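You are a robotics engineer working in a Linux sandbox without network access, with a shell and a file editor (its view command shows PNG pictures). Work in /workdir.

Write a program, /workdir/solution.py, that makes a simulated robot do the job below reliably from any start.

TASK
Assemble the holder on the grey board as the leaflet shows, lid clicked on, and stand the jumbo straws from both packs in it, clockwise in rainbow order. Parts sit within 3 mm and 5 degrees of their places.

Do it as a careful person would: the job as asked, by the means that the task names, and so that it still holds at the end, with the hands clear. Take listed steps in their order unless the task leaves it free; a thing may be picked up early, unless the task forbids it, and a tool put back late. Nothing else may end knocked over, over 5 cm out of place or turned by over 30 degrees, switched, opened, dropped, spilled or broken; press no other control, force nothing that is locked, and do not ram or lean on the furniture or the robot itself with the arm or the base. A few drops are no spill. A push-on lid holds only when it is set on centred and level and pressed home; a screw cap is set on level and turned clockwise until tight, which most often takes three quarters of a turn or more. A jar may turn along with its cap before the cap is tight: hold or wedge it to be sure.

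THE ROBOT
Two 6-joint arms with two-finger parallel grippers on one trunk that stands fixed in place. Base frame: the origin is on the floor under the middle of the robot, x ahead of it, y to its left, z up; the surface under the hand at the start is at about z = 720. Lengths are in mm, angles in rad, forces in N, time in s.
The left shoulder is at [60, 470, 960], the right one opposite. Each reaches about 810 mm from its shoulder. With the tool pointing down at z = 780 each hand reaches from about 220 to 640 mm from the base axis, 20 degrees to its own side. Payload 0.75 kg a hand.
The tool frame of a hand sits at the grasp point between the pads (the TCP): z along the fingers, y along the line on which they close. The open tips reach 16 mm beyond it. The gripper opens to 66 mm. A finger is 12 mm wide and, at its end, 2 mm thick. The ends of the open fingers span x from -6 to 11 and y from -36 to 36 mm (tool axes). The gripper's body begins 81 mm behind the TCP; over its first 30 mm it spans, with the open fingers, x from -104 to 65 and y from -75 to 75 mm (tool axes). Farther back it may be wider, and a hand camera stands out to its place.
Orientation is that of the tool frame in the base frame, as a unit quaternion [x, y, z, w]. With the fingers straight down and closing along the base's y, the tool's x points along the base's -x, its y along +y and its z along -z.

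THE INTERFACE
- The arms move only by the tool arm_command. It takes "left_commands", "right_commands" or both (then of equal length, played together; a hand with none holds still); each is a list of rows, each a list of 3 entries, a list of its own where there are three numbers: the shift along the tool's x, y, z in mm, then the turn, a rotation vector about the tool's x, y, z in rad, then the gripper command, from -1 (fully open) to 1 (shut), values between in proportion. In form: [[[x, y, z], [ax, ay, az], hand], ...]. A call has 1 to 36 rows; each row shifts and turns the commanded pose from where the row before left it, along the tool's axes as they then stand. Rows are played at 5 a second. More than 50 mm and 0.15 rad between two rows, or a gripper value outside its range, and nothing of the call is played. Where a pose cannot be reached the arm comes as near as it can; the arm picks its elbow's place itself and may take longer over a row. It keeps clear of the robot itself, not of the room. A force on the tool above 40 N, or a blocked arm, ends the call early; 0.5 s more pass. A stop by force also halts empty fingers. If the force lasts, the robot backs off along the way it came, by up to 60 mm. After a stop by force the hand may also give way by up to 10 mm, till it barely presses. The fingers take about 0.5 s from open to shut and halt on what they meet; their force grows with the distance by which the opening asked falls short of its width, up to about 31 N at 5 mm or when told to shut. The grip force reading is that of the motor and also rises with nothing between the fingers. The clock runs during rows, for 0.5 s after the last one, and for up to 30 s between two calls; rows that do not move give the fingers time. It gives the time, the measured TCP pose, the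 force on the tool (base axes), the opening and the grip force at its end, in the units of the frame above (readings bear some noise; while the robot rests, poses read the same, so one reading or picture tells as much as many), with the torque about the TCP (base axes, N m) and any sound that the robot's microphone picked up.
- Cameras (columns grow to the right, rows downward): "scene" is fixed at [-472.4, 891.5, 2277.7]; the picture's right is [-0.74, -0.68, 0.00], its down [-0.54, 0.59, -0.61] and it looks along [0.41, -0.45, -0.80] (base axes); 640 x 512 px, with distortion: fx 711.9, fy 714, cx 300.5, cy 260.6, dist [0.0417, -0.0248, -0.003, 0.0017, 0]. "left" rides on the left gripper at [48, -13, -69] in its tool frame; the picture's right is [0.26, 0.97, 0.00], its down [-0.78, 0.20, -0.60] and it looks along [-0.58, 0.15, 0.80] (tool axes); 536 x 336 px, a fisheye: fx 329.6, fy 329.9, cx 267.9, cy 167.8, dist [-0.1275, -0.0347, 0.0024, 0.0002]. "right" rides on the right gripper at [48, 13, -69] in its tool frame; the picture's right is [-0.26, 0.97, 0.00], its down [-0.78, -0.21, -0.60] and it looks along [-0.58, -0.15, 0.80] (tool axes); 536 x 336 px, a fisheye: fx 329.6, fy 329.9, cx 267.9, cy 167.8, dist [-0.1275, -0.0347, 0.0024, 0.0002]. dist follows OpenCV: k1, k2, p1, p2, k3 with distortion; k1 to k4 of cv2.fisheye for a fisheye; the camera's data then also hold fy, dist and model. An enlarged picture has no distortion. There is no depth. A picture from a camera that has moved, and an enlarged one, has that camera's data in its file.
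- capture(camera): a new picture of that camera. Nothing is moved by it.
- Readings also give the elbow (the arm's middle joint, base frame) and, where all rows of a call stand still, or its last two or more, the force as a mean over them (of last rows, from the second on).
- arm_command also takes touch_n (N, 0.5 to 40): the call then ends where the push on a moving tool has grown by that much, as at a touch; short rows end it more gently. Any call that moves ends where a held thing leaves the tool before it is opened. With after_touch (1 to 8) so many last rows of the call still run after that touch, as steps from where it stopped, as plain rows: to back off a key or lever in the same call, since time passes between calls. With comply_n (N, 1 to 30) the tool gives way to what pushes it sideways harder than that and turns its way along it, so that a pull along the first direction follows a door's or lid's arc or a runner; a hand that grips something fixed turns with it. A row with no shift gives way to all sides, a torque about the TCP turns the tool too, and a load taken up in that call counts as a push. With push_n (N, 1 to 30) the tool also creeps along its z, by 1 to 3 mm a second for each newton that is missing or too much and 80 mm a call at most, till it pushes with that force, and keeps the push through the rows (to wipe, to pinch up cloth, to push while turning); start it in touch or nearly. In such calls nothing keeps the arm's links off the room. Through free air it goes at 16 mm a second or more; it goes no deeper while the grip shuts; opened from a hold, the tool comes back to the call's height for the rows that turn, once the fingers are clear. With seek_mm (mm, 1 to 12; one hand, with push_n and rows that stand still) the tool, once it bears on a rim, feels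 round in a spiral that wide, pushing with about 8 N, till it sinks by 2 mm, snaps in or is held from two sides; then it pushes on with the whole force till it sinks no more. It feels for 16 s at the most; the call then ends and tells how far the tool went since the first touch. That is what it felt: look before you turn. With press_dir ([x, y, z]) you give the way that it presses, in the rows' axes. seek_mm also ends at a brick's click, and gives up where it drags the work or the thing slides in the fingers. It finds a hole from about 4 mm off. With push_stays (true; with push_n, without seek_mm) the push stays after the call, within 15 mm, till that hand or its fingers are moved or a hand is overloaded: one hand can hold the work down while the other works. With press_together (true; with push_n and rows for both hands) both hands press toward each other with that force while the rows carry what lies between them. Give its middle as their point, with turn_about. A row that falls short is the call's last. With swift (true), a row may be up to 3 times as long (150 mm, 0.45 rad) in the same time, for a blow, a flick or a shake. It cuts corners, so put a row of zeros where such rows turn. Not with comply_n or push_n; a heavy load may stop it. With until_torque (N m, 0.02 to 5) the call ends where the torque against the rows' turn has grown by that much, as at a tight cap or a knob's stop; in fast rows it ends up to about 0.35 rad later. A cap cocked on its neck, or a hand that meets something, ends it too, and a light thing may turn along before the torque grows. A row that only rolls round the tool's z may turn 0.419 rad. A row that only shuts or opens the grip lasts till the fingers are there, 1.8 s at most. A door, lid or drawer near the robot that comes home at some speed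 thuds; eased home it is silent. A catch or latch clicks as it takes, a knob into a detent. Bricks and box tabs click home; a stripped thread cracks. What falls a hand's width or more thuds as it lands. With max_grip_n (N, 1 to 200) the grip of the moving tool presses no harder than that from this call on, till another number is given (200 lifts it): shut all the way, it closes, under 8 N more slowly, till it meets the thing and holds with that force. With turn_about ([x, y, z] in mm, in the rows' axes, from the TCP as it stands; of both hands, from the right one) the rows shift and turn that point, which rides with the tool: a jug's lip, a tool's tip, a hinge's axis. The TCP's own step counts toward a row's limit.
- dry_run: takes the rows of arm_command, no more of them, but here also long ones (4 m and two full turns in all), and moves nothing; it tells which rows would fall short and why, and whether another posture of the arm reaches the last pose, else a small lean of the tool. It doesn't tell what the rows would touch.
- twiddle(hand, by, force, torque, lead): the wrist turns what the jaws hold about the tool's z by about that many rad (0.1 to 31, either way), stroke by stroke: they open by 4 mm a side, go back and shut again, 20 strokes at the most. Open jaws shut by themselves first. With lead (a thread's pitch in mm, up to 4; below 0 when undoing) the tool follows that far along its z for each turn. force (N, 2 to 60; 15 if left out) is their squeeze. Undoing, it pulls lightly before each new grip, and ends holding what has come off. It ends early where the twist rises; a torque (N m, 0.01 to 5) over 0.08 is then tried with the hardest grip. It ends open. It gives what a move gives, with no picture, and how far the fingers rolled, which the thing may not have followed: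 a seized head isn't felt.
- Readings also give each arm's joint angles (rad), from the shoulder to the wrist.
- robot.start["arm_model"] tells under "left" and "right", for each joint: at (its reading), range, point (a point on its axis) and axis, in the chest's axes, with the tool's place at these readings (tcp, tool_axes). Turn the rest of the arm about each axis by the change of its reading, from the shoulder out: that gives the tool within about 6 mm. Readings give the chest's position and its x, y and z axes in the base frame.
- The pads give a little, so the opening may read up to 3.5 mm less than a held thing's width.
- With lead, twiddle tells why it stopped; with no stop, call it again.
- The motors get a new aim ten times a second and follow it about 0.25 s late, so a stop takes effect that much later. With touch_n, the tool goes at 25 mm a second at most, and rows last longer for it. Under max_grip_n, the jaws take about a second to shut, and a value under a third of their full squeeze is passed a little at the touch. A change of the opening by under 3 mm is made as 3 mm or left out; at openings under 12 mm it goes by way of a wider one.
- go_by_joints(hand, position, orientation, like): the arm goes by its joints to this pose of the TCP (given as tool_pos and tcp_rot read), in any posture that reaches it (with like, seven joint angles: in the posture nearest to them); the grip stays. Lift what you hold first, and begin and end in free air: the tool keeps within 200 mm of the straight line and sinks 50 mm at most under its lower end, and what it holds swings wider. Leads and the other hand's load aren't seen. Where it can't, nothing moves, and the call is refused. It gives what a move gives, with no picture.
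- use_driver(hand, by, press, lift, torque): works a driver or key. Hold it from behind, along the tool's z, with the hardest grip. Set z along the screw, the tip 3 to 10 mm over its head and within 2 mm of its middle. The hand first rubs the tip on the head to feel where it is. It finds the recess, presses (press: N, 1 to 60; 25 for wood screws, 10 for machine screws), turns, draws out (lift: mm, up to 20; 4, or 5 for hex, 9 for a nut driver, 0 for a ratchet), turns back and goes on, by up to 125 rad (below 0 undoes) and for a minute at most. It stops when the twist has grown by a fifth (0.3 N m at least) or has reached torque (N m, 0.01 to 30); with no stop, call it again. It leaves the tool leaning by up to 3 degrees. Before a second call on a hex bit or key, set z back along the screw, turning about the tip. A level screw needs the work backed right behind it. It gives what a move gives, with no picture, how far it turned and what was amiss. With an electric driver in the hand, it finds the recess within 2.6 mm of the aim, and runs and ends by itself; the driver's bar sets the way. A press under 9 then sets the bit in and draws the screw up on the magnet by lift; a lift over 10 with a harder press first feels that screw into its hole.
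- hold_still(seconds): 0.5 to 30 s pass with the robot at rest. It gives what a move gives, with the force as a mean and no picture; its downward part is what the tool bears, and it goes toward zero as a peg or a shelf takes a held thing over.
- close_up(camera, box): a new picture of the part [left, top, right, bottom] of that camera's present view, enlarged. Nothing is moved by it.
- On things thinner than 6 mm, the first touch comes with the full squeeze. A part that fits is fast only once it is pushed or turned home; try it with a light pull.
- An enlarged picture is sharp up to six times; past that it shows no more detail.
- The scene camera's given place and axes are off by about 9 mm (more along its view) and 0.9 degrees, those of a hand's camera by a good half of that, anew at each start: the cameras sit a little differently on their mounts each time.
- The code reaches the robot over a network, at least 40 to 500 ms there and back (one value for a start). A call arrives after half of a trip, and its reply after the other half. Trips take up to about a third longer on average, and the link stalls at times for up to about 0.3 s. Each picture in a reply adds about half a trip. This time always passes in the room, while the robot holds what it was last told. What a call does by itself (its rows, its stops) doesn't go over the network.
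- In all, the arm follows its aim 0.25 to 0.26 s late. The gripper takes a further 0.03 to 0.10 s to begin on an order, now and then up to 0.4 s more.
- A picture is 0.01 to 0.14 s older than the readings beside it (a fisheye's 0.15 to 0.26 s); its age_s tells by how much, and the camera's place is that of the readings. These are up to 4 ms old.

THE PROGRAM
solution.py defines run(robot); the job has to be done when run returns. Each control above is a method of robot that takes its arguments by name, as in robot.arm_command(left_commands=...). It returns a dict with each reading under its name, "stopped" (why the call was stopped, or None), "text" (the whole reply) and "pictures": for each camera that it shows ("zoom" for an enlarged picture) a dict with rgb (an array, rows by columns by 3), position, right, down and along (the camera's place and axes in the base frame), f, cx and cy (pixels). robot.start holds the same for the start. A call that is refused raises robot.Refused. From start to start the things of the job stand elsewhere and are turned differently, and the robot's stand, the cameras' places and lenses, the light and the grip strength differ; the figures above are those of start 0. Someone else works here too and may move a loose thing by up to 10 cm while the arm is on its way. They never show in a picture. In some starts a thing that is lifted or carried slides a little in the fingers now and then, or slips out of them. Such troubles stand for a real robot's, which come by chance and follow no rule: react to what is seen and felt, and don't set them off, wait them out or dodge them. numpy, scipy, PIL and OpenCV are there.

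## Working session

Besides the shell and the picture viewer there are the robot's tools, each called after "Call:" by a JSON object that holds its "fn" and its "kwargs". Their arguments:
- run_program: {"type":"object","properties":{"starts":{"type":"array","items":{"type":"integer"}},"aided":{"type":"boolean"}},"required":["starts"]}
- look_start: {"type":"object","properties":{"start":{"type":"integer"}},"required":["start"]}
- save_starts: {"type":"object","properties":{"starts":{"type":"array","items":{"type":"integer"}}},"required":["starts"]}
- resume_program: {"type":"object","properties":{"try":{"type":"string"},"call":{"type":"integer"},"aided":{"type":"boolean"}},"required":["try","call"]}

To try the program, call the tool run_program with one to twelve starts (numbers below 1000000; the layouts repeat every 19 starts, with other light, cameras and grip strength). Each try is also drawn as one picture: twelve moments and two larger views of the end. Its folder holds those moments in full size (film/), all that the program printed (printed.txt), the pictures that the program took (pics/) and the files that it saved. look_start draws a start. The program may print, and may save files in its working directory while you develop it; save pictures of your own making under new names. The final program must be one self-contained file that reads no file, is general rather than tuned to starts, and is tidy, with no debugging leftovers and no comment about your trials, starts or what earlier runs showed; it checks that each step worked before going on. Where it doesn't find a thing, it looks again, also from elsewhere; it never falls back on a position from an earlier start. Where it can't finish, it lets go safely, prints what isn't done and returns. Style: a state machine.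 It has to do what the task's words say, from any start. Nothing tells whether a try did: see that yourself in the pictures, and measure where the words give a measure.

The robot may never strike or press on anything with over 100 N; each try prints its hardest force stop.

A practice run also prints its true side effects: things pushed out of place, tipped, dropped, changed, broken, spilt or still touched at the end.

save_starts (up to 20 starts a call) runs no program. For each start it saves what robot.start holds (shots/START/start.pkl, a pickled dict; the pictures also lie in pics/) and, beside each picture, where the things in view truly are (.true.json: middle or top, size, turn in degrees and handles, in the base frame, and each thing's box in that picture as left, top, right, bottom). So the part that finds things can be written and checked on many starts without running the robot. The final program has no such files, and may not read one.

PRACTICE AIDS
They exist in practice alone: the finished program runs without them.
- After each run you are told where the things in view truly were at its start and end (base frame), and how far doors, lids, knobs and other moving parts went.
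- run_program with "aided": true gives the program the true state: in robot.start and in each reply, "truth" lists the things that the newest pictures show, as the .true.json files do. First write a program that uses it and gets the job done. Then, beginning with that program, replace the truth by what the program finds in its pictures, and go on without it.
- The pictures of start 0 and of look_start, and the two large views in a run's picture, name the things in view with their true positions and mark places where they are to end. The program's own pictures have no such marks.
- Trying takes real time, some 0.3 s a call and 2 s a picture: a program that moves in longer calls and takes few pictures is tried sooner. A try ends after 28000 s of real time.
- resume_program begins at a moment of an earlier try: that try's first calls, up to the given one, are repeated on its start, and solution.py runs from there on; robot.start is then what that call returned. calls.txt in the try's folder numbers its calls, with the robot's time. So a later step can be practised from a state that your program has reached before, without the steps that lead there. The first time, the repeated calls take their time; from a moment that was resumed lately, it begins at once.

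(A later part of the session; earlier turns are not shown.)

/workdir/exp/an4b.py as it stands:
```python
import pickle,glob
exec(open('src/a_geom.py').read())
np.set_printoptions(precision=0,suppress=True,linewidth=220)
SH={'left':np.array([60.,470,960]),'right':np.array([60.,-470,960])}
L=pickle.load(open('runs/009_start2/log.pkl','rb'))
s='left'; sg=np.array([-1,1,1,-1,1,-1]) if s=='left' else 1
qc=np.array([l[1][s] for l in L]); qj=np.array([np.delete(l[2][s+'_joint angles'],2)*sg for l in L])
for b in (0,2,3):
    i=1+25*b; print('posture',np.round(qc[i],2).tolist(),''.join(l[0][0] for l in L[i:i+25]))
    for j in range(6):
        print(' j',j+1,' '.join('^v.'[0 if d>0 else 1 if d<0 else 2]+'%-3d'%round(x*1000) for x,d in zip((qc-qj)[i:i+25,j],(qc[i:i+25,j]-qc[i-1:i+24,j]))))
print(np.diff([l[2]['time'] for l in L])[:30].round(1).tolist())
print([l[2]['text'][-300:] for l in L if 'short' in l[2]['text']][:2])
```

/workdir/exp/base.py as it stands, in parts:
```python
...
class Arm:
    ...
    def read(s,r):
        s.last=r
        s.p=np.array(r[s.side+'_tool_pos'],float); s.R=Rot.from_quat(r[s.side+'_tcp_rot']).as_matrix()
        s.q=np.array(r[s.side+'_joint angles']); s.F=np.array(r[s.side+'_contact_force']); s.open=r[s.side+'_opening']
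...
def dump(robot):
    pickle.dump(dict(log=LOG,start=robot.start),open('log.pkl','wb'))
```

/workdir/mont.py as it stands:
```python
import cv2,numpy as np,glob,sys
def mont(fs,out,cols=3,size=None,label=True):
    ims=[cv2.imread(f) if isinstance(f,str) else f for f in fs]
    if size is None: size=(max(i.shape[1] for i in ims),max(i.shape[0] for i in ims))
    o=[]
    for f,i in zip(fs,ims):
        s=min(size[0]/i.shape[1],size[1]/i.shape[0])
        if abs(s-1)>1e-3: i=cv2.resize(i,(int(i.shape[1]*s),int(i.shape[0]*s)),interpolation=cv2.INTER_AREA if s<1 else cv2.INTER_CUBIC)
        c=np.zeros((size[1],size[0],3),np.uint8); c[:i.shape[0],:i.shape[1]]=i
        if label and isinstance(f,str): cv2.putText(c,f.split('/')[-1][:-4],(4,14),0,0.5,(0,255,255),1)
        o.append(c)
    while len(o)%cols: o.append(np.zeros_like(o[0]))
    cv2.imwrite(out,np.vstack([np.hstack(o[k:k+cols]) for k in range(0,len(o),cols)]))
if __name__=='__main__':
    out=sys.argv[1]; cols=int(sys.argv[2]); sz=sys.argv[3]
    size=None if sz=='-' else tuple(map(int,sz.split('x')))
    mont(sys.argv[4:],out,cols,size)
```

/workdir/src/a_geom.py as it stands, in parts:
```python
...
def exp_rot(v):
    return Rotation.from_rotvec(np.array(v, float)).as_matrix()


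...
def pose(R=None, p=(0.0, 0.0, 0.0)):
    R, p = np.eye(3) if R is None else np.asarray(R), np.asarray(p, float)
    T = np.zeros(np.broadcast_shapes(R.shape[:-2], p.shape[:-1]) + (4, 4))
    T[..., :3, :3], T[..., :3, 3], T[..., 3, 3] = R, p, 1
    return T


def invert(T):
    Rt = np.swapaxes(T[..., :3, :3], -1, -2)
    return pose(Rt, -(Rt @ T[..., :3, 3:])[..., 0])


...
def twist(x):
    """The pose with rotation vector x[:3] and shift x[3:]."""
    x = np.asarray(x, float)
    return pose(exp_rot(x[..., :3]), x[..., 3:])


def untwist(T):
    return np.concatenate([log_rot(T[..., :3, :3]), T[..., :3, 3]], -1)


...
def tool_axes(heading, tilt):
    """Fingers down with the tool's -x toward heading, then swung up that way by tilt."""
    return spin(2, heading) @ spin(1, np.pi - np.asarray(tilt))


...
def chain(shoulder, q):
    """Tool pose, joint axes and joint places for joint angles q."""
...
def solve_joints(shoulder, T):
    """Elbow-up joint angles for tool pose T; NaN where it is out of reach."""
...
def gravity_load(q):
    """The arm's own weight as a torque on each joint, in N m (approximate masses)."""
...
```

```bash
cd /workdir && python3 exp/an4b.py; python3 - <<'E'
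import pickle
L=pickle.load(open('/workdir/runs/009_start2/log.pkl','rb'))
print(L[30][2]['text']); print(L[30][2]['left_tcp_rot'],L[30][2]['left_tool_pos'])
L=pickle.load(open('/workdir/runs/007_start5/log.pkl','rb'))
p=dict(L['log'][3]['pic']); p.pop('rgb'); print(p, L['log'][3]['box'])
p=dict(L['start']['pictures']['left']); p.pop('rgb'); print(p)
E
```

```text
posture [-0.39, -0.15, 2.32, 0.24, 0.91, -1.33] psmmmmmmmmmmsssssssssssss
 j 1 ^5   .5   ^3   v-2  ^1   v-4  ^-1  ^3   v-5  ^1   v-4  v0   ^4   ^6   ^5   ^9   ^6   ^5   ^7   ^9   ^5   ^2   ^6   ^6   .1  
 j 2 ^11  .11  v-4  ^12  ^6   v-8  ^14  v-5  ^13  v-6  ^8   v-6  ^-2  ^2   ^4   ^8   ^7   ^7   ^6   ^3   ^4   ^4   ^3   ^2   .0  
 j 3 ^5   .1   v-10 ^6   v-8  ^1   v-17 ^3   v-14 ^3   v-14 ^7   v1   v-3  v-5  v-9  v-8  v-9  v-11 v-10 v-7  v-7  v-8  v-5  .-3 
 j 4 ^14  .13  v11  ^13  v9   ^11  ^7   v7   ^10  v7   ^9   ^9   v3   v6   v8   v4   v7   v6   v7   v3   v6   v9   v5   v5   .10 
 j 5 v-3  .0   ^7   v-6  ^2   ^11  ^12  v2   ^11  v0   ^7   ^4   v-2  v-4  v-6  v-5  v-7  v1   v2   v-2  v-1  v-1  v0   v-2  .-2 
 j 6 v-8  .-8  ^-4  v-6  ^-6  ^4   v-2  ^-4  v-4  ^2   v-7  v2   ^8   ^5   ^0   ^4   ^-2  ^2   ^2   ^5   ^5   ^-3  ^1   ^0   .-6 
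posture [-0.33, -0.06, 2.07, -1.55, 0.95, -1.21] psmmmmmmmmmmsssssssssssss
 j 1 v-7  .-5  ^1   v-2  ^3   v-3  ^1   ^-4  ^2   v-6  ^-1  v-4  ^0   ^-1  ^3   ^1   ^0   ^1   ^5   ^0   ^0   ^1   ^0   ^2   .2  
 j 2 v-21 .-21 v-14 ^3   v-18 ^4   v-18 ^3   ^5   v-9  ^4   v-17 ^-11 ^-7  ^-3  ^1   ^5   ^7   ^9   ^3   ^2   ^6   ^10  ^7   .7  
 j 3 ^6   .6   v-12 ^10  v-9  ^6   v3   v-13 ^5   v-16 ^2   v-15 ^-11 ^-5  ^-1  ^1   ^-2  ^2   ^0   ^-2  ^1   ^1   ^2   ^-3  .-3 
 j 4 v2   .2   ^8   v-2  v5   ^11  ^9   v5   ^9   ^8   ^9   v3   ^14  ^7   ^8   ^7   ^12  ^9   ^12  ^7   ^13  ^8   ^7   ^12  .14 
 j 5 v-9  .-9  v-2  ^6   v-2  v-3  ^7   v-13 v-1  ^3   ^1   v-8  ^-4  ^0   ^2   ^2   ^1   ^2   ^6   ^-1  ^0   ^2   ^4   ^7   .7  
 j 6 ^-10 .-10 ^-5  v-6  ^-9  v-11 ^-10 v-13 ^-6  v-12 ^-12 v-18 ^-17 ^-10 ^-8  ^-9  ^-14 ^-6  ^-7  ^-9  ^-18 ^-9  ^-7  ^-17 .-17
posture [-0.26, 0.1, 1.81, -1.5, 0.84, -1.36] psmmmmmmmmmmsssssssssssss
 j 1 ^-5  .-5  v-6  ^-3  v-5  ^-4  v-1  ^1   ^-1  v-6  v-7  ^-4  v-6  v-6  v-9  v-9  v-6  v-8  v-7  v-9  v-10 v-9  v-6  v-6  .-6 
 j 2 ^5   .3   v-18 ^5   v-20 ^4   v-18 ^6   v-19 ^4   ^3   v-20 ^-16 ^-12 ^-8  ^-4  ^0   ^4   ^5   ^2   ^4   ^1   ^4   ^6   .4  
 j 3 v-16 .-12 v-15 ^0   ^0   v-7  v-6  ^3   v-12 ^2   v-14 ^-1  v-5  v-9  v-11 v-6  v-8  v-11 v-13 v-8  v-7  v-6  v-8  v-12 .-10
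 j 4 ^8   .8   v5   ^17  v1   ^5   v10  v9   ^11  ^15  v5   ^15  v11  v6   v3   v-1  v-5  v5   v1   v-1  v-5  v-7  v6   v6   .7  
 j 5 v-10 .-10 ^0   v-6  v-3  ^-2  v-2  ^5   v-4  ^-1  v-12 ^1   v-5  v-7  v-11 v-13 v-1  v-5  v-6  v-8  v-10 v-11 v-4  v-3  .-3 
 j 6 v-11 .-10 v-15 ^-7  ^-7  v-4  v-11 ^-8  v-7  ^-10 v-12 v-19 ^-14 ^-3  ^0   ^4   ^2   ^-6  ^-2  ^-3  ^3   ^3   ^-10 ^-8  .-8 
[5.0, 1.3, 1.2, 1.7, 1.4, 1.5, 1.3, 1.6, 1.4, 1.4, 1.1, 1.4, 1.0, 1.0, 0.9, 1.0, 1.0, 1.0, 0.9, 1.0, 1.0, 1.0, 1.0, 1.0, 1.8, 7.2, 1.4, 1.3, 1.6, 1.0]
[]
time: 51.2
left_tool_pos: [543.6, 469.0, 888.4]
left_tcp_rot: [-0.666, 0.736, 0.114, 0.048]
left_contact_force: [-0.8, -0.2, 2.0]
left_torque: [0.05, 0.02, 0.01]
left_opening: 66.0
left_finger_force: 0.0
left_joint angles: [0.094, 0.593, 0.0, 1.295, -0.229, 1.365, 1.625]
left_elbow: [276.1, 450.3, 1175.9]
right_tool_pos: [534.2, -411.9, 883.2]
right_tcp_rot: [0.609, 0.787, -0.095, 0.018]
right_contact_force: [-6.4, -1.0, 0.0]
right_torque: [0.06, -0.03, -0.02]
right_opening: 66.0
right_finger_force: 0.0
right_joint angles: [0.185, 0.59, 0.0, 1.309, -0.155, 1.365, 1.543]
right_elbow: [273.0, -429.8, 1176.0]
left joints allow a turn about the tool's z of: [4.538, -1.396]
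right joints allow a turn about the tool's z of: [1.396, -4.538]
chest position: [0.1, 0.0, 960.0]
chest axes: [[1.0, 0.0, 0.0], [0.0, 1.0, 0.0], [0.0, 0.0, 1.0]]
[-0.666, 0.736, 0.114, 0.048] [543.6, 469.0, 888.4]
{'position': array([409.5, 152. , 965.5]), 'right': array([-0.2457,  0.9667,  0.0717]), 'down': array([0.9033, 0.2015, 0.3786]), 'along': array([ 0.3516,  0.1578, -0.9228]), 'f': 682.8, 'cx': 276.4, 'cy': 466.0, 'age_s': 0.226} [np.float64(160.10791861374787), 0, np.float64(370.9215370868602), np.float64(183.01661611949794)]
{'position': array([ 305.5,  209.7, 1059. ]), 'right': array([-0.2554,  0.9668,  0.0113]), 'down': array([0.7826, 0.1998, 0.5896]), 'along': array([ 0.5678,  0.1593, -0.8076]), 'f': 329.6, 'cx': 267.9, 'cy': 167.8, 'fy': 329.9, 'dist': array([-0.1275, -0.0347,  0.0024,  0.0002]), 'model': 'fisheye', 'age_s': 0.238}
```

```bash
cd /workdir && cat > exp/an4c.py <<'E'
import pickle,glob
exec(open('src/a_geom.py').read())
np.set_printoptions(precision=1,suppress=True,linewidth=220)
SH={'left':np.array([60.,470,960]),'right':np.array([60.,-470,960])}
def rd(r,s): return pose(Rotation.from_quat(r[s+'_tcp_rot']).as_matrix(),r[s+'_tool_pos'])
for st in (2,13):
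    L=pickle.load(open(f'runs/009_start{st}/log.pkl','rb')); start=pickle.load(open(f'shots/{st}/start.pkl','rb'))
    C={s:rd(start,s) for s in SH}; calls=[]
    for tag,goal,r in L:
        q0={s:solve_joints(SH[s],C[s]) for s in SH}
        n=int(max(max(np.linalg.norm((goal[s]-q0[s])*[1,1,1,.5,.5,.5])/0.04,1) for s in SH))+1
        rows={s:[] for s in SH}
        for s in SH:
            for T in chain(SH[s],np.linspace(q0[s],goal[s],n+1)[1:])[0]:
                rows[s].append(untwist(invert(C[s])@T)); C[s]=T
        calls.append(rows)
    H={'plain':twist,'r3':lambda x:twist(np.r_[x[:3].round(3),x[3:].round(1)]),'r4':lambda x:twist(np.r_[x[:3].round(4),x[3:].round(2)]),
       'after':lambda x:pose(exp_rot(x[:3]),exp_rot(x[:3])@x[3:]),'xyz':lambda x:pose(Rotation.from_euler('xyz',x[:3]).as_matrix(),x[3:])}
    for s in SH:
        q=np.array([solve_joints(SH[s],rd(l[2],s)) for l in L]); tau=gravity_load(q)
        for name,h in H.items():
            T=rd(start,s); qc=[]
            for rows in calls:
                for x in rows[s]: T=T@h(x)
                qc.append(solve_joints(SH[s],T))
            lag=(np.array(qc)-q)*1000
            print(st,s,name,'block means',' | '.join(str(lag[1+25*b:26+25*b].mean(0)) for b in range(5)))
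E
python3 exp/an4c.py
```

```text
2 left plain block means [ 3.3  4.4 -4.6  6.8 -0.1  1.7] | [ 0.7 -9.2  0.7  9.8 -3.  -0.9] | [-1.  -2.3 -2.2  6.7 -0.2 -9.3] | [-6.  -2.1 -7.9  3.9 -5.6 -4.9] | [-6.2 -3.4 -7.   4.   3.1 -2. ]
2 left r3 block means [ 5.6  4.8 -4.4  5.9 -2.5 10.5] | [ -4.    4.9 -17.2   5.7   7.4  18.4] | [  9.8   0.2  -3.6  22.8  36.4 -13.5] | [  0.2   1.9 -10.7  14.5  24.9  -7.6] | [ -1.9  -6.3  -1.9 -15.3  12.4  39.5]
2 left r4 block means [ 3.4  4.4 -4.5  6.6 -0.3  1.7] | [ 0.8 -9.6  1.5  9.7 -3.8 -1.6] | [-1.5 -2.4 -1.4  5.1 -1.3 -7.8] | [-6.1 -2.5 -6.8  2.4 -6.3 -3.3] | [-6.2 -3.9 -5.7  4.   1.8 -2.2]
2 left after block means [14.6 -4.6  3.6  6.  -1.5 13.3] | [ 20.  -89.1  97.3  10.9 -23.3  14.4] | [  55.7 -184.1   81.9   92.4   57.8 -123.7] | [  99.  -221.5  140.1   81.   102.2  -80.2] | [  36.6 -302.9  263.3  -13.6   33.7   43.1]
2 left xyz block means [ 1.2  3.1 -3.3 11.   0.7 -4.9] | [ -0.8 -12.5   4.9  17.1  -4.4 -10.2] | [-11.5   0.2  -0.4   0.3 -21.8  -6.6] | [-12.8  -0.2  -6.4   4.1 -21.7  -6.4] | [-20.  -12.3  15.1  36.6 -25.1 -60.3]
2 right plain block means [  1.4   5.7  -6.9 -14.3   3.4   7.7] | [  3.7  -7.7  -5.6 -17.1   0.2   6.1] | [ 4.5 -2.9 -1.5 -6.1 -4.8  6.8] | [ 2.1 -4.8 -5.4 -7.6 -7.7  3.2] | [ 1.4 -1.9 -4.9 -5.8 -1.9  1. ]
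2 right r3 block means [-5.3  8.1 -6.6 -5.2 -4.5 -3.9] | [  1.2   1.  -13.1  -8.7  -0.8  -6.1] | [ -0.2   6.7 -12.7  -4.9  -1.3  17. ] | [  0.1   1.4 -15.  -11.4 -16.5  21.6] | [ -3.9  11.6 -28.2  -5.4  17.7  14.7]
2 right r4 block means [  1.7   5.8  -7.  -14.7   3.9   7.8] | [  4.2  -7.5  -5.7 -17.5   0.4   6.3] | [ 5.1 -2.7 -1.6 -6.3 -5.   6.5] | [ 2.7 -4.7 -5.7 -8.  -7.9  3.3] | [ 2.  -1.9 -4.5 -6.  -2.6  0.9]
2 right after block means [ 15.7  -7.4   3.6 -14.6   8.5  21.4] | [   9.1 -100.7  111.3  -18.1  -22.1   16.4] | [   3.4 -184.9   77.7  -80.     4.   132.8] | [ -10.2 -269.2  165.9  -88.8   13.5  123.2] | [  38.5 -316.   257.   -21.3   50.5   40.8]
2 right xyz block means [ -1.1   4.5  -6.6 -10.6   4.2  -0.7] | [  3.5  -5.6  -7.7 -12.6   2.   -3.7] | [ 0.4 -4.4 -0.8 -3.3  5.2 13. ] | [-5.3  0.4 -3.1 13.4 14.4 -5.6] | [  5.8 -24.3  30.5 -14.6 -41.9  32.1]
13 left plain block means [ 3.4  4.3 -3.9  2.1 -0.7  3.2] | [ 1.5 -5.4 -2.7  6.7 -0.5  0.7] | [ 1.5 -0.7 -1.5  4.2  3.7 -7.7] | [-4.  -0.2 -9.7  1.8 -2.2 -6.7] | [-3.6 -1.8 -7.7 -1.8  4.4  0.2]
13 left r3 block means [ 3.7  3.7 -2.8 16.  -9.   2.5] | [ -5.4   4.4 -23.5  11.4   7.6  17.4] | [ 9.1 -1.1 -1.9 24.9 34.8 -4.6] | [ -1.2  -0.2 -12.1  16.8  23.6  -3. ] | [-5.5 -8.8  1.6 -7.8  7.7 37.5]
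13 left r4 block means [ 3.2  4.3 -3.7  1.9 -0.8  2.7] | [ 1.6 -5.9 -1.6  6.5 -1.4 -0.3] | [ 1.  -0.8 -0.6  2.4  2.2 -6.2] | [-4.2 -0.6 -8.5  0.1 -3.3 -5.1] | [-3.6 -2.2 -6.4 -1.8  3.1 -0.4]
13 left after block means [14.6 -4.8  4.3  1.3 -2.1 14.8] | [ 20.8 -85.3  93.9   7.8 -20.8  15.9] | [  58.1 -182.6   82.7   89.9   61.6 -122.2] | [ 101.  -219.7  138.4   78.9  105.5  -82. ] | [  39.2 -301.3  262.6  -19.4   34.9   45.2]
13 left xyz block means [ 1.3  3.1 -2.6  6.3  0.  -3.4] | [-0.  -8.7  1.5 14.  -2.  -8.7] | [ -9.    1.8   0.4  -2.2 -17.9  -5.1] | [-10.8   1.8  -8.2   1.9 -18.3  -8.2] | [-17.3 -10.7  14.4  30.8 -23.9 -58.2]
13 right plain block means [  3.4   4.2  -4.4 -14.8   0.9   9.9] | [  3.9  -7.4  -4.7 -16.5   0.3   5.8] | [ 6.4 -4.1 -0.6 -5.6 -5.6  7.1] | [ 3.1 -3.9 -4.4 -6.1 -7.2  1.4] | [ 2.7 -2.6 -4.2 -6.2 -1.2  1.3]
13 right r3 block means [-4.   4.7 -5.6 -6.   3.6 -2.1] | [  0.3   1.7 -11.2 -11.3   4.5  -5.8] | [  1.1   5.7 -13.7 -11.9  -3.8  28.1] | [  0.5   3.3 -15.7 -18.6 -17.5  30. ] | [ -3.7  14.9 -32.   -6.4  25.9  16.2]
13 right r4 block means [  3.8   4.3  -4.5 -15.2   1.3  10.3] | [  4.6  -7.3  -4.8 -17.    0.5   6. ] | [ 7.1 -3.8 -0.8 -5.7 -5.9  6.7] | [ 3.9 -3.8 -4.7 -6.4 -7.5  1.3] | [ 3.4 -2.5 -3.9 -6.5 -1.9  1.4]
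13 right after block means [ 17.6  -8.9   6.  -15.    6.1  23.6] | [   9.3 -100.4  112.1  -17.6  -21.9   16. ] | [   5.2 -186.    78.5  -79.6    3.2  133.2] | [  -9.2 -268.3  166.8  -87.3   14.1  121.4] | [  39.7 -316.6  257.5  -21.7   51.2   41.1]
13 right xyz block means [  0.9   2.9  -4.1 -11.1   1.7   1.6] | [  3.8  -5.3  -6.7 -12.1   2.2  -4.1] | [ 2.2 -5.6  0.1 -2.8  4.4 13.3] | [-4.2  1.3 -2.1 14.9 14.9 -7.5] | [  7.1 -25.   31.1 -15.  -41.2  32.5]
```

```bash
cd /workdir && python3 mont.py v/m.png 3 536x336 shots/{0,3,7}/pics/000_left.png shots/{0,3,7}/pics/000_right.png shots/{11,14,17}/pics/000_left.png shots/{11,14,17}/pics/000_right.png; python3 - <<'E'
import pickle,numpy as np
from scipy.spatial.transform import Rotation as R
np.set_printoptions(precision=2,suppress=True,linewidth=200)
for s in range(19):
    S=pickle.load(open(f'/workdir/shots/{s}/start.pkl','rb')); o=[]
    for a in ('left','right'):
        p=S['pictures'][a]; Rt=R.from_quat(S[a+'_tcp_rot']).as_matrix()
        o.append(f"{np.array(S[a+'_tool_pos']).round()} {Rt.T@(p['position']-S[a+'_tool_pos'])} {Rt.T@p['along']} f{p['f']:.0f}")
    print(s,*o,S['chest position'])
E
```

```text
0 [ 426.  296. 1021.] [ 47.84 -12.78 -68.91] [-0.58  0.15  0.8 ] f330 [ 340.  -92. 1020.] [ 47.98  13.35 -69.88] [-0.58 -0.15  0.8 ] f330 [-0.0, 0.0, 959.8]
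1 [ 373.  187. 1025.] [ 48.24 -12.34 -68.72] [-0.58  0.15  0.8 ] f330 [ 331. -123. 1029.] [ 48.03  13.36 -69.68] [-0.58 -0.15  0.8 ] f330 [0.1, -0.1, 960.0]
2 [ 366.  201. 1018.] [ 46.55 -12.02 -67.06] [-0.58  0.15  0.8 ] f330 [ 332. -119. 1022.] [ 47.45  12.75 -70.09] [-0.58 -0.16  0.8 ] f330 [0.1, 0.0, 960.0]
3 [ 315.  160. 1093.] [ 47.44 -12.7  -68.76] [-0.58  0.16  0.8 ] f330 [ 317. -154. 1066.] [ 47.69  12.39 -69.66] [-0.58 -0.15  0.8 ] f330 [-0.1, -0.0, 960.2]
4 [ 328.  131. 1032.] [ 47.8  -13.16 -68.98] [-0.58  0.15  0.8 ] f330 [ 264. -119. 1077.] [ 48.27  12.82 -69.7 ] [-0.58 -0.15  0.8 ] f330 [0.1, -0.1, 959.9]
5 [352. 224. 990.] [ 47.8  -13.34 -68.74] [-0.58  0.15  0.8 ] f330 [ 323. -142. 1058.] [ 48.18  12.49 -69.84] [-0.58 -0.15  0.8 ] f330 [0.1, 0.1, 959.9]
6 [ 271.  102. 1061.] [ 47.46 -13.12 -68.91] [-0.58  0.15  0.8 ] f330 [ 323. -143. 1021.] [ 47.91  12.15 -69.97] [-0.58 -0.15  0.8 ] f330 [0.2, -0.1, 959.9]
7 [ 344.   76. 1027.] [ 48.15 -12.42 -68.51] [-0.58  0.15  0.8 ] f330 [ 352. -224. 1001.] [ 48.01  13.09 -69.86] [-0.58 -0.15  0.8 ] f330 [0.0, -0.1, 959.8]
8 [ 369.  282. 1031.] [ 47.6  -12.64 -68.74] [-0.58  0.15  0.8 ] f330 [ 341.  -90. 1042.] [ 47.95  12.51 -69.7 ] [-0.58 -0.15  0.8 ] f330 [-0.0, 0.0, 959.8]
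9 [ 326.  134. 1032.] [ 47.5  -12.46 -68.88] [-0.58  0.15  0.8 ] f330 [ 264. -117. 1070.] [ 47.2   12.61 -69.41] [-0.58 -0.15  0.8 ] f330 [0.1, -0.1, 960.1]
10 [ 345.  294. 1095.] [ 48.2  -12.95 -68.53] [-0.58  0.15  0.8 ] f330 [ 346.  -66. 1032.] [ 48.15  12.57 -69.93] [-0.58 -0.15  0.8 ] f330 [0.0, -0.0, 960.0]
11 [ 336.  106. 1040.] [ 47.64 -12.56 -68.88] [-0.58  0.15  0.8 ] f330 [ 312. -166. 1069.] [ 47.63  12.3  -69.65] [-0.58 -0.15  0.8 ] f330 [0.2, 0.1, 959.9]
12 [ 283.   54. 1053.] [ 47.57 -13.14 -68.87] [-0.58  0.15  0.8 ] f330 [ 365. -203. 1032.] [ 48.62  12.64 -69.12] [-0.58 -0.15  0.8 ] f330 [-0.1, 0.0, 960.0]
13 [405. 256. 998.] [ 48.47 -12.74 -68.23] [-0.58  0.15  0.8 ] f330 [ 336. -105. 1009.] [ 47.49  13.2  -69.75] [-0.58 -0.15  0.8 ] f330 [0.0, 0.1, 959.8]
14 [ 335.  110. 1046.] [ 48.33 -13.07 -68.48] [-0.58  0.15  0.8 ] f330 [ 403. -271. 1011.] [ 48.23  12.83 -69.94] [-0.58 -0.15  0.8 ] f330 [0.0, -0.2, 960.1]
15 [409. 202. 993.] [ 47.44 -12.9  -68.96] [-0.58  0.15  0.8 ] f330 [ 277.  -80. 1073.] [ 47.81  12.07 -70.02] [-0.58 -0.15  0.8 ] f330 [0.1, -0.2, 960.0]
16 [ 337.  104. 1033.] [ 47.31 -12.45 -68.78] [-0.58  0.15  0.8 ] f330 [ 361. -210. 1060.] [ 47.13  12.39 -69.85] [-0.58 -0.15  0.8 ] f330 [0.0, 0.1, 959.8]
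17 [ 312.  165. 1063.] [ 47.84 -12.7  -68.85] [-0.58  0.15  0.8 ] f330 [ 334. -111. 1040.] [ 48.05  12.55 -69.68] [-0.58 -0.15  0.8 ] f330 [-0.1, -0.0, 960.0]
18 [ 330.  321. 1084.] [ 47.29 -11.95 -68.73] [-0.58  0.15  0.8 ] f330 [352. -22. 992.] [ 47.22  12.56 -69.94] [-0.58 -0.15  0.8 ] f330 [0.0, -0.0, 960.0]
```

View /workdir/v/m.png

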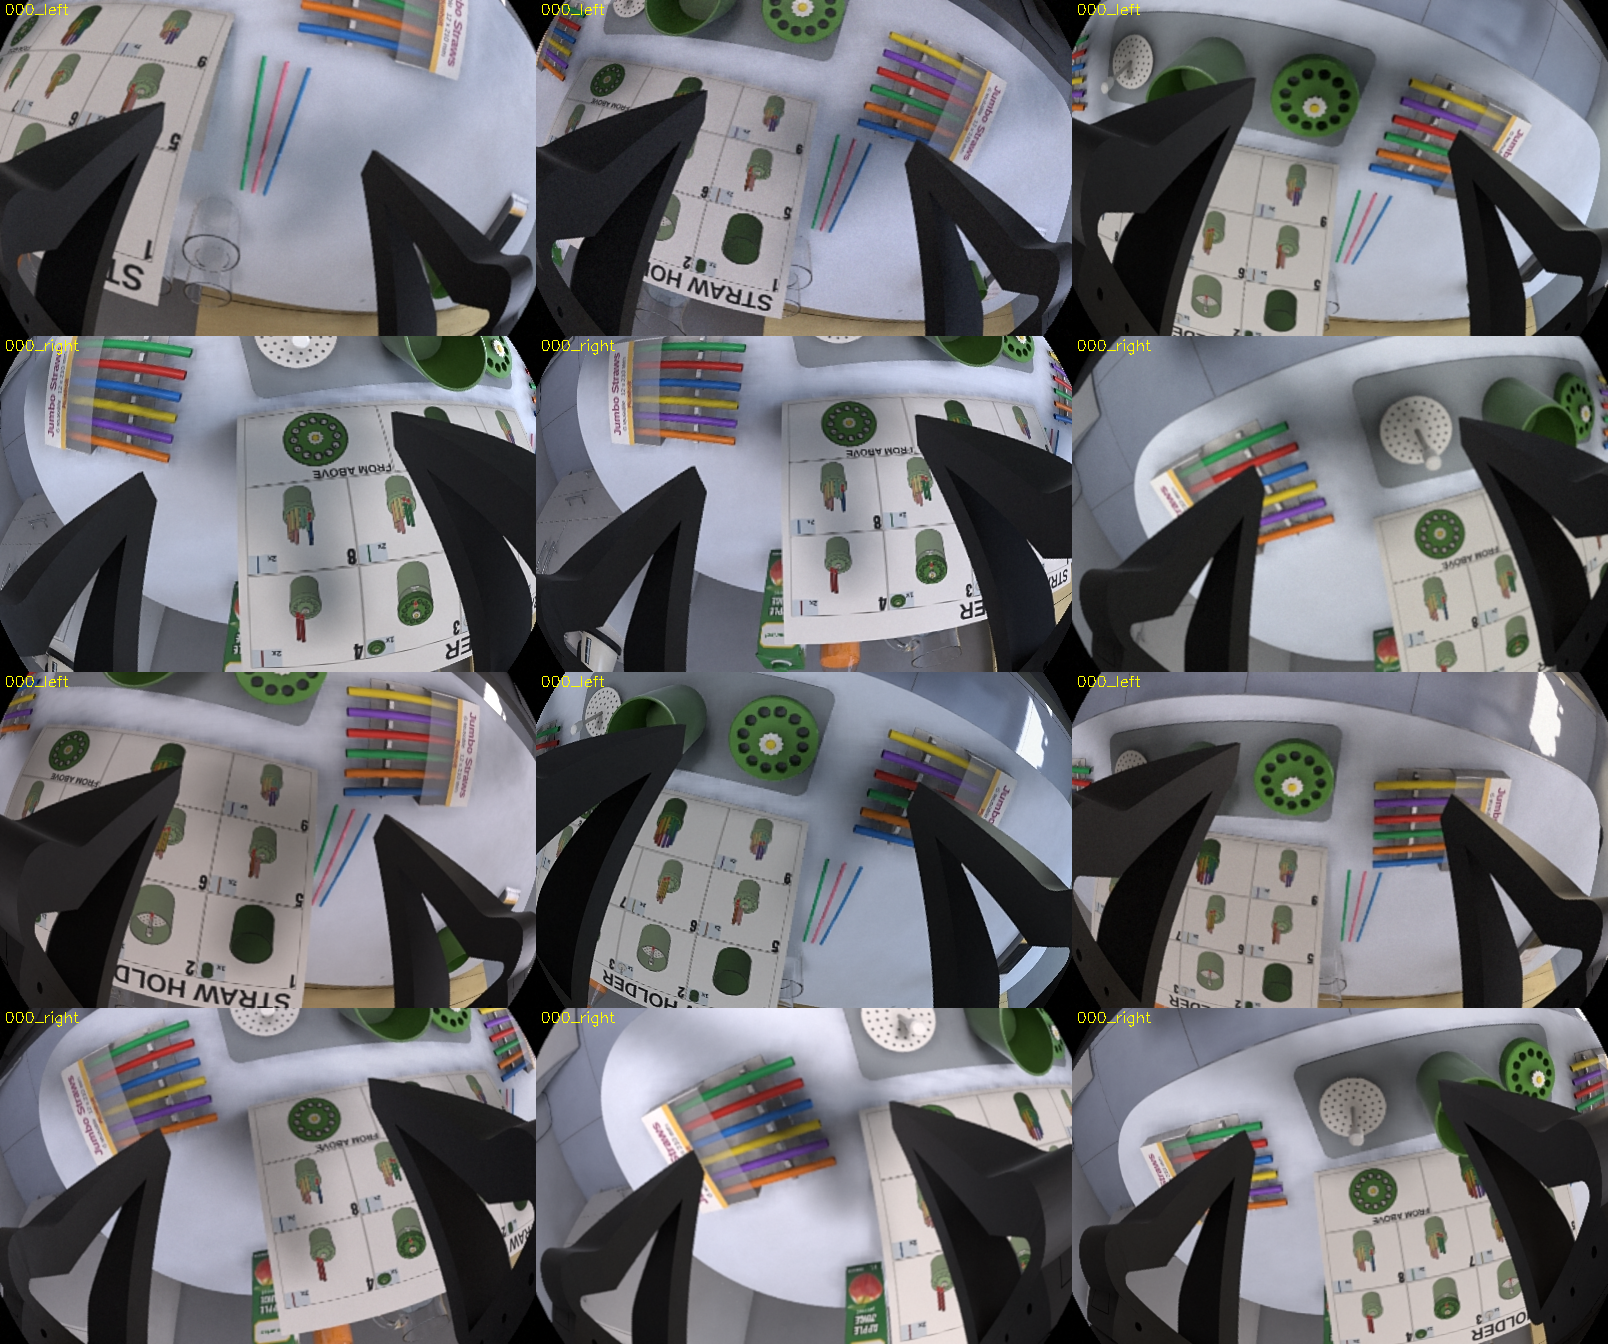

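```bash
cd /workdir && python3 - <<'E'
import pickle,numpy as np
exec(open('src/a_geom.py').read())
np.set_printoptions(precision=2,suppress=True,linewidth=200)
for st in (5,0):
    L=pickle.load(open(f'runs/007_start{st}/log.pkl','rb'))['log']
    for side in ('left','right'):
        X=[]
        for l in L:
            if l['side']!=side: continue
            p=l['pic']; C=pose(np.array([p['right'],p['down'],p['along']]).T,p['position']); T=pose(l['R'],l['p'])
            X.append(untwist(invert(T)@C))
        X=np.array(X)*[1000,1000,1000,1,1,1]
        if len(X): print(st,side,len(X),X.mean(0),X.std(0))
    print([ (l['tag'],l['side'],l['open']) for l in L if l['tag']!='lid'])
L=pickle.load(open('runs/009_start2/log.pkl','rb'))
for i in range(1,len(L)):
    if L[i][0]=='s':
        for s in ('left',):
            a,b=L[i-1][2],L[i][2]
            print(np.subtract(b[s+'_tool_pos'],a[s+'_tool_pos']),1000*np.subtract(b[s+'_tcp_rot'],a[s+'_tcp_rot']),1000*np.subtract(b[s+'_joint angles'],a[s+'_joint angles']))
E
python3 mont.py v/m.png 4 400x400 runs/007_start5/pics/0{03,06,08,12,21,30,40,51}_zoom.png
```

```text
5 left 23 [-544.41 -418.76 1262.74   47.71  -12.87  -68.79] [1.13 0.9  0.88 0.19 0.19 0.14]Traceback (most recent call last):
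  File "<stdin>", line 12, in <module>
ValueError: operands could not be broadcast together with shapes (0,) (6,) 
```

View /workdir/v/m.png

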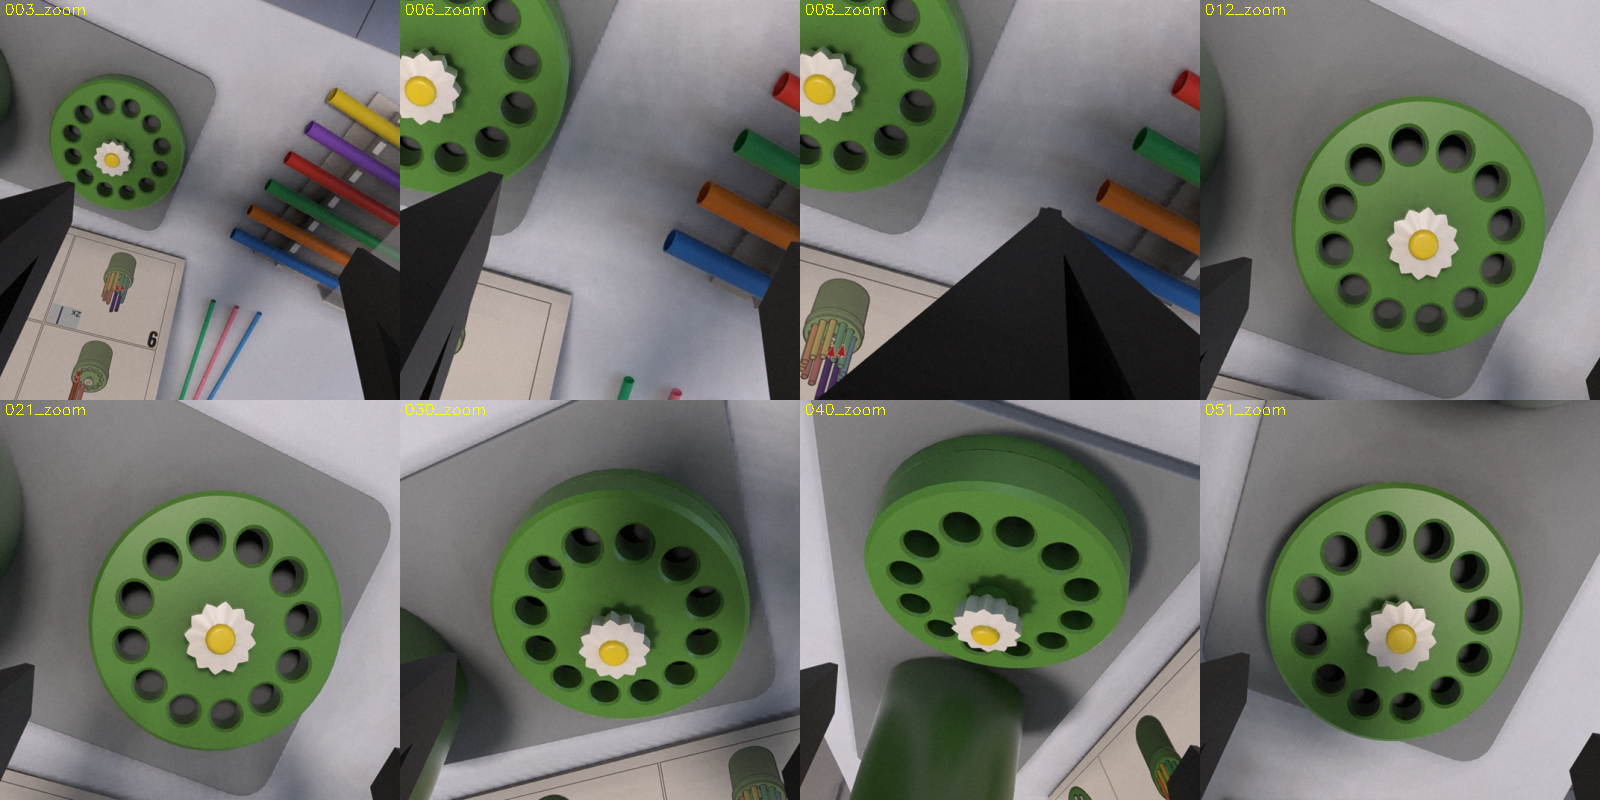

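```bash
cd /workdir && python3 - <<'E'
import pickle,numpy as np
exec(open('src/a_geom.py').read())
np.set_printoptions(precision=2,suppress=True,linewidth=200)
for s in (0,5,9,13,18):
    S=pickle.load(open(f'shots/{s}/start.pkl','rb'))
    for a in ('left','right'):
        m=S['arm_model'][a]; print(s,a,np.array(m['point'])[:2].ravel(),np.array(m['axis'])[:2].ravel(),m['range'][0] if s==0 else '')
print(S.keys())
E
cat > exp/e5.py <<'E'
import pickle
np.set_printoptions(precision=2,suppress=True,linewidth=200)
def run(robot):
    LOG=[]
    SH={'left':np.array([60.,470,960]),'right':np.array([60.,-470,960])}
    def rd(r,s): return pose(Rotation.from_quat(r[s+'_tcp_rot']).as_matrix(),r[s+'_tool_pos'])
    C={}
    for s in SH:
        T=pose(tool_axes(0,0),[330,SH[s][1]*0.7,1080])
        r=robot.go_by_joints(hand=s,position=T[:3,3].tolist(),orientation=Rotation.from_matrix(T[:3,:3]).as_quat().tolist()); C[s]=T
        print(r['text'][:200],r[s+'_tool_pos'],r[s+'_tcp_rot'])
    def go(goal,tag,still=0,n=None):
        q0={s:solve_joints(SH[s],C[s]) for s in SH}
        n=n or int(max(np.linalg.norm((goal[s]-q0[s])*[1,1,1,.5,.5,.5])/0.04 for s in SH))+1
        cmd={}
        for s in SH:
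            rows=[]
            for T in chain(SH[s],np.linspace(q0[s],goal[s],n+1)[1:])[0]:
                x=untwist(invert(C[s])@T); rows.append([x[3:].tolist(),x[:3].tolist(),-1]); C[s]=T
            cmd[s+'_commands']=rows+[[[0,0,0],[0,0,0],-1]]*still
        for k in range(0,n+still,36):
            r=robot.arm_command(**{a:b[k:k+36] for a,b in cmd.items()})
            if r['stopped']: print(r['stopped'])
        r.pop('pictures'); LOG.append((tag,{s:goal[s].copy() for s in SH},r))
    def both(p,R):
        M=np.diag([1.,-1,1]); return {'left':solve_joints(SH['left'],pose(R,p)),'right':solve_joints(SH['right'],pose(M@R@M,M@np.array(p,float)))}
    g=both([400,200,1100],tool_axes(1.8,-1.3)); go(g,'p')
    def step(d,tag,**k):
        nonlocal g
        g={s:g[s]+d for s in SH}; go(g,tag,**k)
    step(0.04*np.ones(6),'m')
    for k in range(5): step(0,'s')
    for k in range(30): step(0.001*np.ones(6),'a')
    for k in range(30): step(0.001*np.array([0,1,0,0,0,0]),'b')
    step(-0.04*np.ones(6),'m')
    for k in range(20): step(-0.002*np.ones(6),'c',still=4)
    for k in range(12): step(-0.012*np.ones(6),'d',n=4)
    for k in range(12): step(0.012*np.ones(6),'e',n=1)
    pickle.dump(LOG,open('log.pkl','wb'))
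E
cat src/a_geom.py exp/e5.py > solution.py
```

```text
0 left [ 60. 470. -48.  60. 470.   0.] [ 0.    0.   -1.    0.43  0.9   0.  ] [-3.05433, 3.05433]
0 right [  60. -470.  -48.   60. -470.    0.] [ 0.   0.   1.  -0.8  0.6  0. ] [-3.05433, 3.05433]
5 left [ 60. 470. -48.  60. 470.   0.] [ 0.    0.   -1.    0.64  0.77  0.  ] 
5 right [  60.  -470.   -48.1   60.  -470.     0. ] [ 0.    0.    1.   -0.78  0.63  0.  ] 
9 left [ 60. 470. -48.  60. 470.   0.] [ 0.    0.   -1.    0.78  0.62  0.  ] 
9 right [  60.  -470.   -48.1   60.  -470.     0. ] [ 0.    0.    1.   -0.87  0.5   0.  ] 
13 left [ 60. 470. -48.  60. 470.   0.] [ 0.    0.   -1.    0.53  0.85  0.  ] 
13 right [  60.  -470.   -48.1   60.  -470.     0. ] [ 0.   0.   1.  -0.8  0.6  0. ] 
18 left [ 60. 470. -48.  60. 470.   0.] [ 0.    0.   -1.    0.48  0.88  0.  ] 
18 right [  60.  -470.   -48.1   60.  -470.     0. ] [ 0.    0.    1.   -0.84  0.55  0.  ] 
dict_keys(['stopped', 'text', 'time', 'left_tool_pos', 'left_tcp_rot', 'left_contact_force', 'left_torque', 'left_opening', 'left_finger_force', 'left_joint angles', 'left_elbow', 'right_tool_pos', 'right_tcp_rot', 'right_contact_force', 'right_torque', 'right_opening', 'right_finger_force', 'right_joint angles', 'right_elbow', 'chest position', 'chest axes', 'pictures', 'arm_model'])
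```

Call:
{"fn": "run_program", "kwargs": {"starts": [2,13]}}

```text
start 2: the program ran to its end; ended at 119 s after 114 calls; force stops 0; side effects: none; picture: runs/010_start2/film.png
truly, at the start (base frame, mm): straw holder middle [479.0, 69.0, 778.0], turned -91.0 degrees; drain insert middle [477.0, -66.0, 770.0], turned -91.0 degrees; jumbo straw middle [431.0, 421.0, 737.0], turned 79.0 degrees; jumbo straw middle [459.0, 416.0, 737.0], turned 79.0 degrees; jumbo straw middle [486.0, 411.0, 737.0], turned 79.0 degrees; jumbo straw middle [514.0, 405.0, 737.0], turned 79.0 degrees; jumbo straw middle [541.0, 400.0, 737.0], turned 79.0 degrees; jumbo straw middle [569.0, 395.0, 737.0], turned 79.0 degrees; jumbo straw middle [395.0, -322.0, 737.0], turned -86.0 degrees; jumbo straw middle [423.0, -320.0, 737.0], turned -86.0 degrees; jumbo straw middle [451.0, -318.0, 737.0], turned -86.0 degrees; jumbo straw middle [479.0, -316.0, 737.0], turned -86.0 degrees; jumbo straw middle [507.0, -314.0, 737.0], turned -86.0 degrees; jumbo straw middle [535.0, -313.0, 737.0], turned -86.0 degrees; holder lid middle [480.0, 206.0, 746.0], turned -91.0 degrees; parts board middle [479.0, 69.0, 723.0], turned -91.0 degrees
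truly, at the end (base frame, mm): straw holder middle [479.0, 69.0, 778.0], turned -91.0 degrees; drain insert middle [477.0, -66.0, 770.0], turned -91.0 degrees; jumbo straw middle [431.0, 421.0, 737.0], turned 79.0 degrees; jumbo straw middle [459.0, 416.0, 737.0], turned 79.0 degrees; jumbo straw middle [486.0, 411.0, 737.0], turned 79.0 degrees; jumbo straw middle [514.0, 405.0, 737.0], turned 79.0 degrees; jumbo straw middle [541.0, 400.0, 737.0], turned 79.0 degrees; jumbo straw middle [569.0, 395.0, 737.0], turned 79.0 degrees; jumbo straw middle [395.0, -322.0, 737.0], turned -86.0 degrees; jumbo straw middle [423.0, -320.0, 737.0], turned -86.0 degrees; jumbo straw middle [451.0, -318.0, 737.0], turned -86.0 degrees; jumbo straw middle [479.0, -316.0, 737.0], turned -86.0 degrees; jumbo straw middle [507.0, -314.0, 737.0], turned -86.0 degrees; jumbo straw middle [535.0, -313.0, 737.0], turned -86.0 degrees; holder lid middle [480.0, 206.0, 746.0], turned -91.0 degrees; straw pack middle [466.0, -337.0, 735.0], turned -86.0 degrees
time: 1.2
left_tool_pos: [332.8, 326.7, 1073.9]
left_tcp_rot: [0.001, 1.0, 0.003, -0.004]
left_contact_force: [5.2, -3.4, 1.0]
left_torque: [-0.05, -0.13, -0.02]
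left_opening: 66.0
left_finger_force:  [332.8, 326.7, 1073.9] [0.001, 1.0, 0.003, -0.004]
time: 2.5
left_tool_pos: [332.3, 327.1, 1073.7]
left_tcp_rot: [0.002, 1.0, 0.003, -0.005]
left_contact_force: [5.0, -2.9, 2.2]
left_torque: [-0.07, -0.17, 0.02]
left_opening: 66.0
left_finger_force: 0 [332.5, -327.2, 1074.4] [-0.001, 1.0, -0.004, -0.006]

start 13: the program ran to its end; ended at 167 s after 114 calls; force stops 0; side effects: none; picture: runs/010_start13/film.png
truly, at the start (base frame, mm): straw holder middle [509.0, 66.0, 778.0], turned -92.0 degrees; drain insert middle [505.0, -69.0, 770.0], turned -92.0 degrees; jumbo straw middle [448.0, 427.0, 737.0], turned 82.0 degrees; jumbo straw middle [476.0, 423.0, 737.0], turned 82.0 degrees; jumbo straw middle [503.0, 419.0, 737.0], turned 82.0 degrees; jumbo straw middle [531.0, 415.0, 737.0], turned 82.0 degrees; jumbo straw middle [559.0, 412.0, 737.0], turned 82.0 degrees; jumbo straw middle [587.0, 408.0, 737.0], turned 82.0 degrees; jumbo straw middle [503.0, -277.0, 737.0], turned -107.0 degrees; jumbo straw middle [530.0, -285.0, 737.0], turned -107.0 degrees; jumbo straw middle [557.0, -293.0, 737.0], turned -107.0 degrees; jumbo straw middle [583.0, -301.0, 737.0], turned -107.0 degrees; jumbo straw middle [610.0, -309.0, 737.0], turned -107.0 degrees; jumbo straw middle [637.0, -317.0, 737.0], turned -107.0 degrees; holder lid middle [513.0, 203.0, 746.0], turned -92.0 degrees; parts board middle [509.0, 66.0, 723.0], turned -92.0 degrees
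truly, at the end (base frame, mm): straw holder middle [509.0, 66.0, 778.0], turned -92.0 degrees; drain insert middle [505.0, -69.0, 770.0], turned -92.0 degrees; jumbo straw middle [448.0, 427.0, 737.0], turned 82.0 degrees; jumbo straw middle [476.0, 423.0, 737.0], turned 82.0 degrees; jumbo straw middle [503.0, 419.0, 737.0], turned 82.0 degrees; jumbo straw middle [531.0, 415.0, 737.0], turned 82.0 degrees; jumbo straw middle [559.0, 412.0, 737.0], turned 82.0 degrees; jumbo straw middle [587.0, 408.0, 737.0], turned 82.0 degrees; jumbo straw middle [503.0, -277.0, 737.0], turned -107.0 degrees; jumbo straw middle [530.0, -285.0, 737.0], turned -107.0 degrees; jumbo straw middle [557.0, -293.0, 737.0], turned -107.0 degrees; jumbo straw middle [583.0, -301.0, 737.0], turned -107.0 degrees; jumbo straw middle [610.0, -309.0, 737.0], turned -107.0 degrees; jumbo straw middle [637.0, -317.0, 737.0], turned -107.0 degrees; holder lid middle [513.0, 203.0, 746.0], turned -92.0 degrees; parts board middle [509.0, 66.0, 723.0], turned -92.0 degrees
time: 1.4
left_tool_pos: [333.0, 327.1, 1073.8]
left_tcp_rot: [0.0, 1.0, 0.004, -0.008]
left_contact_force: [3.6, -2.9, 1.9]
left_torque: [-0.06, -0.14, 0.03]
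left_opening: 66.0
left_finger_force: 0.2 [333.0, 327.1, 1073.8] [0.0, 1.0, 0.004, -0.008]
time: 3.1
left_tool_pos: [332.5, 327.3, 1073.5]
left_tcp_rot: [0.0, 1.0, 0.005, -0.009]
left_contact_force: [3.8, -2.6, 0.4]
left_torque: [-0.06, -0.17, -0.03]
left_opening: 66.0
left_finger_force: 0. [332.8, -326.8, 1073.5] [0.0, 1.0, -0.004, -0.006]
```

```bash
cd /workdir && cat > exp/an5.py <<'E'
import pickle,glob
exec(open('src/a_geom.py').read())
import matplotlib; matplotlib.use('Agg'); import matplotlib.pyplot as plt
SH={'left':np.array([60.,470,960]),'right':np.array([60.,-470,960])}
fig,ax=plt.subplots(6,2,figsize=(18,13))
for c,(st,s) in enumerate(((2,'left'),(13,'right'))):
    L=pickle.load(open(f'runs/010_start{st}/log.pkl','rb')); sg=np.array([-1,1,1,-1,1,-1]) if s=='left' else 1
    qc=np.array([l[1][s] for l in L]); qj=np.array([np.delete(l[2][s+'_joint angles'],2)*sg for l in L])
    q=np.array([solve_joints(SH[s],pose(Rotation.from_quat(l[2][s+'_tcp_rot']).as_matrix(),l[2][s+'_tool_pos'])) for l in L])
    for j in range(6):
        ax[j,c].plot((qc-q)[:,j]*1000,'.-'); ax[j,c].plot((qc-qj)[:,j]*1000,'.-',lw=0.5); ax[j,c].grid(); ax[j,c].set_ylabel(f'j{j+1}')
        for k in (2,7,37,67,88,100): ax[j,c].axvline(k-.5,c='k',lw=.5)
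plt.tight_layout(); plt.savefig('v/p.png',dpi=85)
E
python3 exp/an5.py
```

```text
Traceback (most recent call last):
  File "/workdir/exp/an5.py", line 3, in <module>
    import matplotlib; matplotlib.use('Agg'); import matplotlib.pyplot as plt
    ^^^^^^^^^^^^^^^^^
ModuleNotFoundError: No module named 'matplotlib'
```

View /workdir/v/p.png

```text
The path /workdir/v/p.png does not exist. Please provide a valid path.
```

```bash
cd /workdir && cat > plot.py <<'E'
import cv2,numpy as np
COL=[(200,60,0),(0,120,255),(0,150,0),(0,0,200),(150,0,150),(90,90,90)]
def panel(series,size=(800,190),title='',marks=(),x=None):
    w,h=size; im=np.full((h,w,3),255,np.uint8); series=[np.asarray(s,float) for s in series]
    lo=min(np.nanmin(s) for s in series); hi=max(np.nanmax(s) for s in series); pad=(hi-lo)*.08+1e-9; lo-=pad; hi+=pad
    xs=[np.arange(len(s)) if x is None else np.asarray(x,float) for s in series]; x0=min(a.min() for a in xs); x1=max(a.max() for a in xs)+1e-9
    X=lambda i:int(40+(i-x0)*(w-50)/(x1-x0)); Y=lambda v:int(h-1-(v-lo)/(hi-lo)*h)
    st=10**np.floor(np.log10((hi-lo)/3)); st*=5 if (hi-lo)/st>15 else 2 if (hi-lo)/st>7 else 1
    for v in np.arange(np.ceil(lo/st)*st,hi,st):
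        cv2.line(im,(38,Y(v)),(w,Y(v)),(225,)*3); cv2.putText(im,'%g'%round(v,4),(0,Y(v)+4),0,.38,(0,0,0))
    for m in marks: cv2.line(im,(X(m),0),(X(m),h),(150,)*3)
    for s,xx,c in zip(series,xs,COL*3):
        P=[(X(i),Y(v)) for i,v in zip(xx,s) if np.isfinite(v)]
        cv2.polylines(im,[np.array(P)],False,c,1,cv2.LINE_AA)
        for p in P: cv2.circle(im,p,2,c,-1)
    cv2.putText(im,title,(45,12),0,.45,(0,0,0)); cv2.rectangle(im,(0,0),(w-1,h-1),(0,0,0)); return im
def grid(P,cols,out):
    while len(P)%cols: P=P+[np.zeros_like(P[0])]
    cv2.imwrite(out,np.vstack([np.hstack(P[k:k+cols]) for k in range(0,len(P),cols)]))
E
cat > exp/an5.py <<'E'
import pickle,glob
exec(open('src/a_geom.py').read()); exec(open('plot.py').read())
SH={'left':np.array([60.,470,960]),'right':np.array([60.,-470,960])}
P={}
for c,(st,s) in enumerate(((2,'left'),(13,'right'))):
    L=pickle.load(open(f'runs/010_start{st}/log.pkl','rb')); sg=np.array([-1,1,1,-1,1,-1]) if s=='left' else 1
    qc=np.array([l[1][s] for l in L]); qj=np.array([np.delete(l[2][s+'_joint angles'],2)*sg for l in L])
    q=np.array([solve_joints(SH[s],pose(Rotation.from_quat(l[2][s+'_tcp_rot']).as_matrix(),l[2][s+'_tool_pos'])) for l in L])
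    for j in range(6): P[j,c]=panel([(qc-q)[:,j]*1000,(qc-qj)[:,j]*1000],title=f'{st} {s} j{j+1} lag',marks=np.array([2,7,37,67,88,100])-.5)
grid([P[j,c] for j in range(6) for c in range(2)],2,'v/p.png')
E
python3 exp/an5.py
```

```text
(no output)
```

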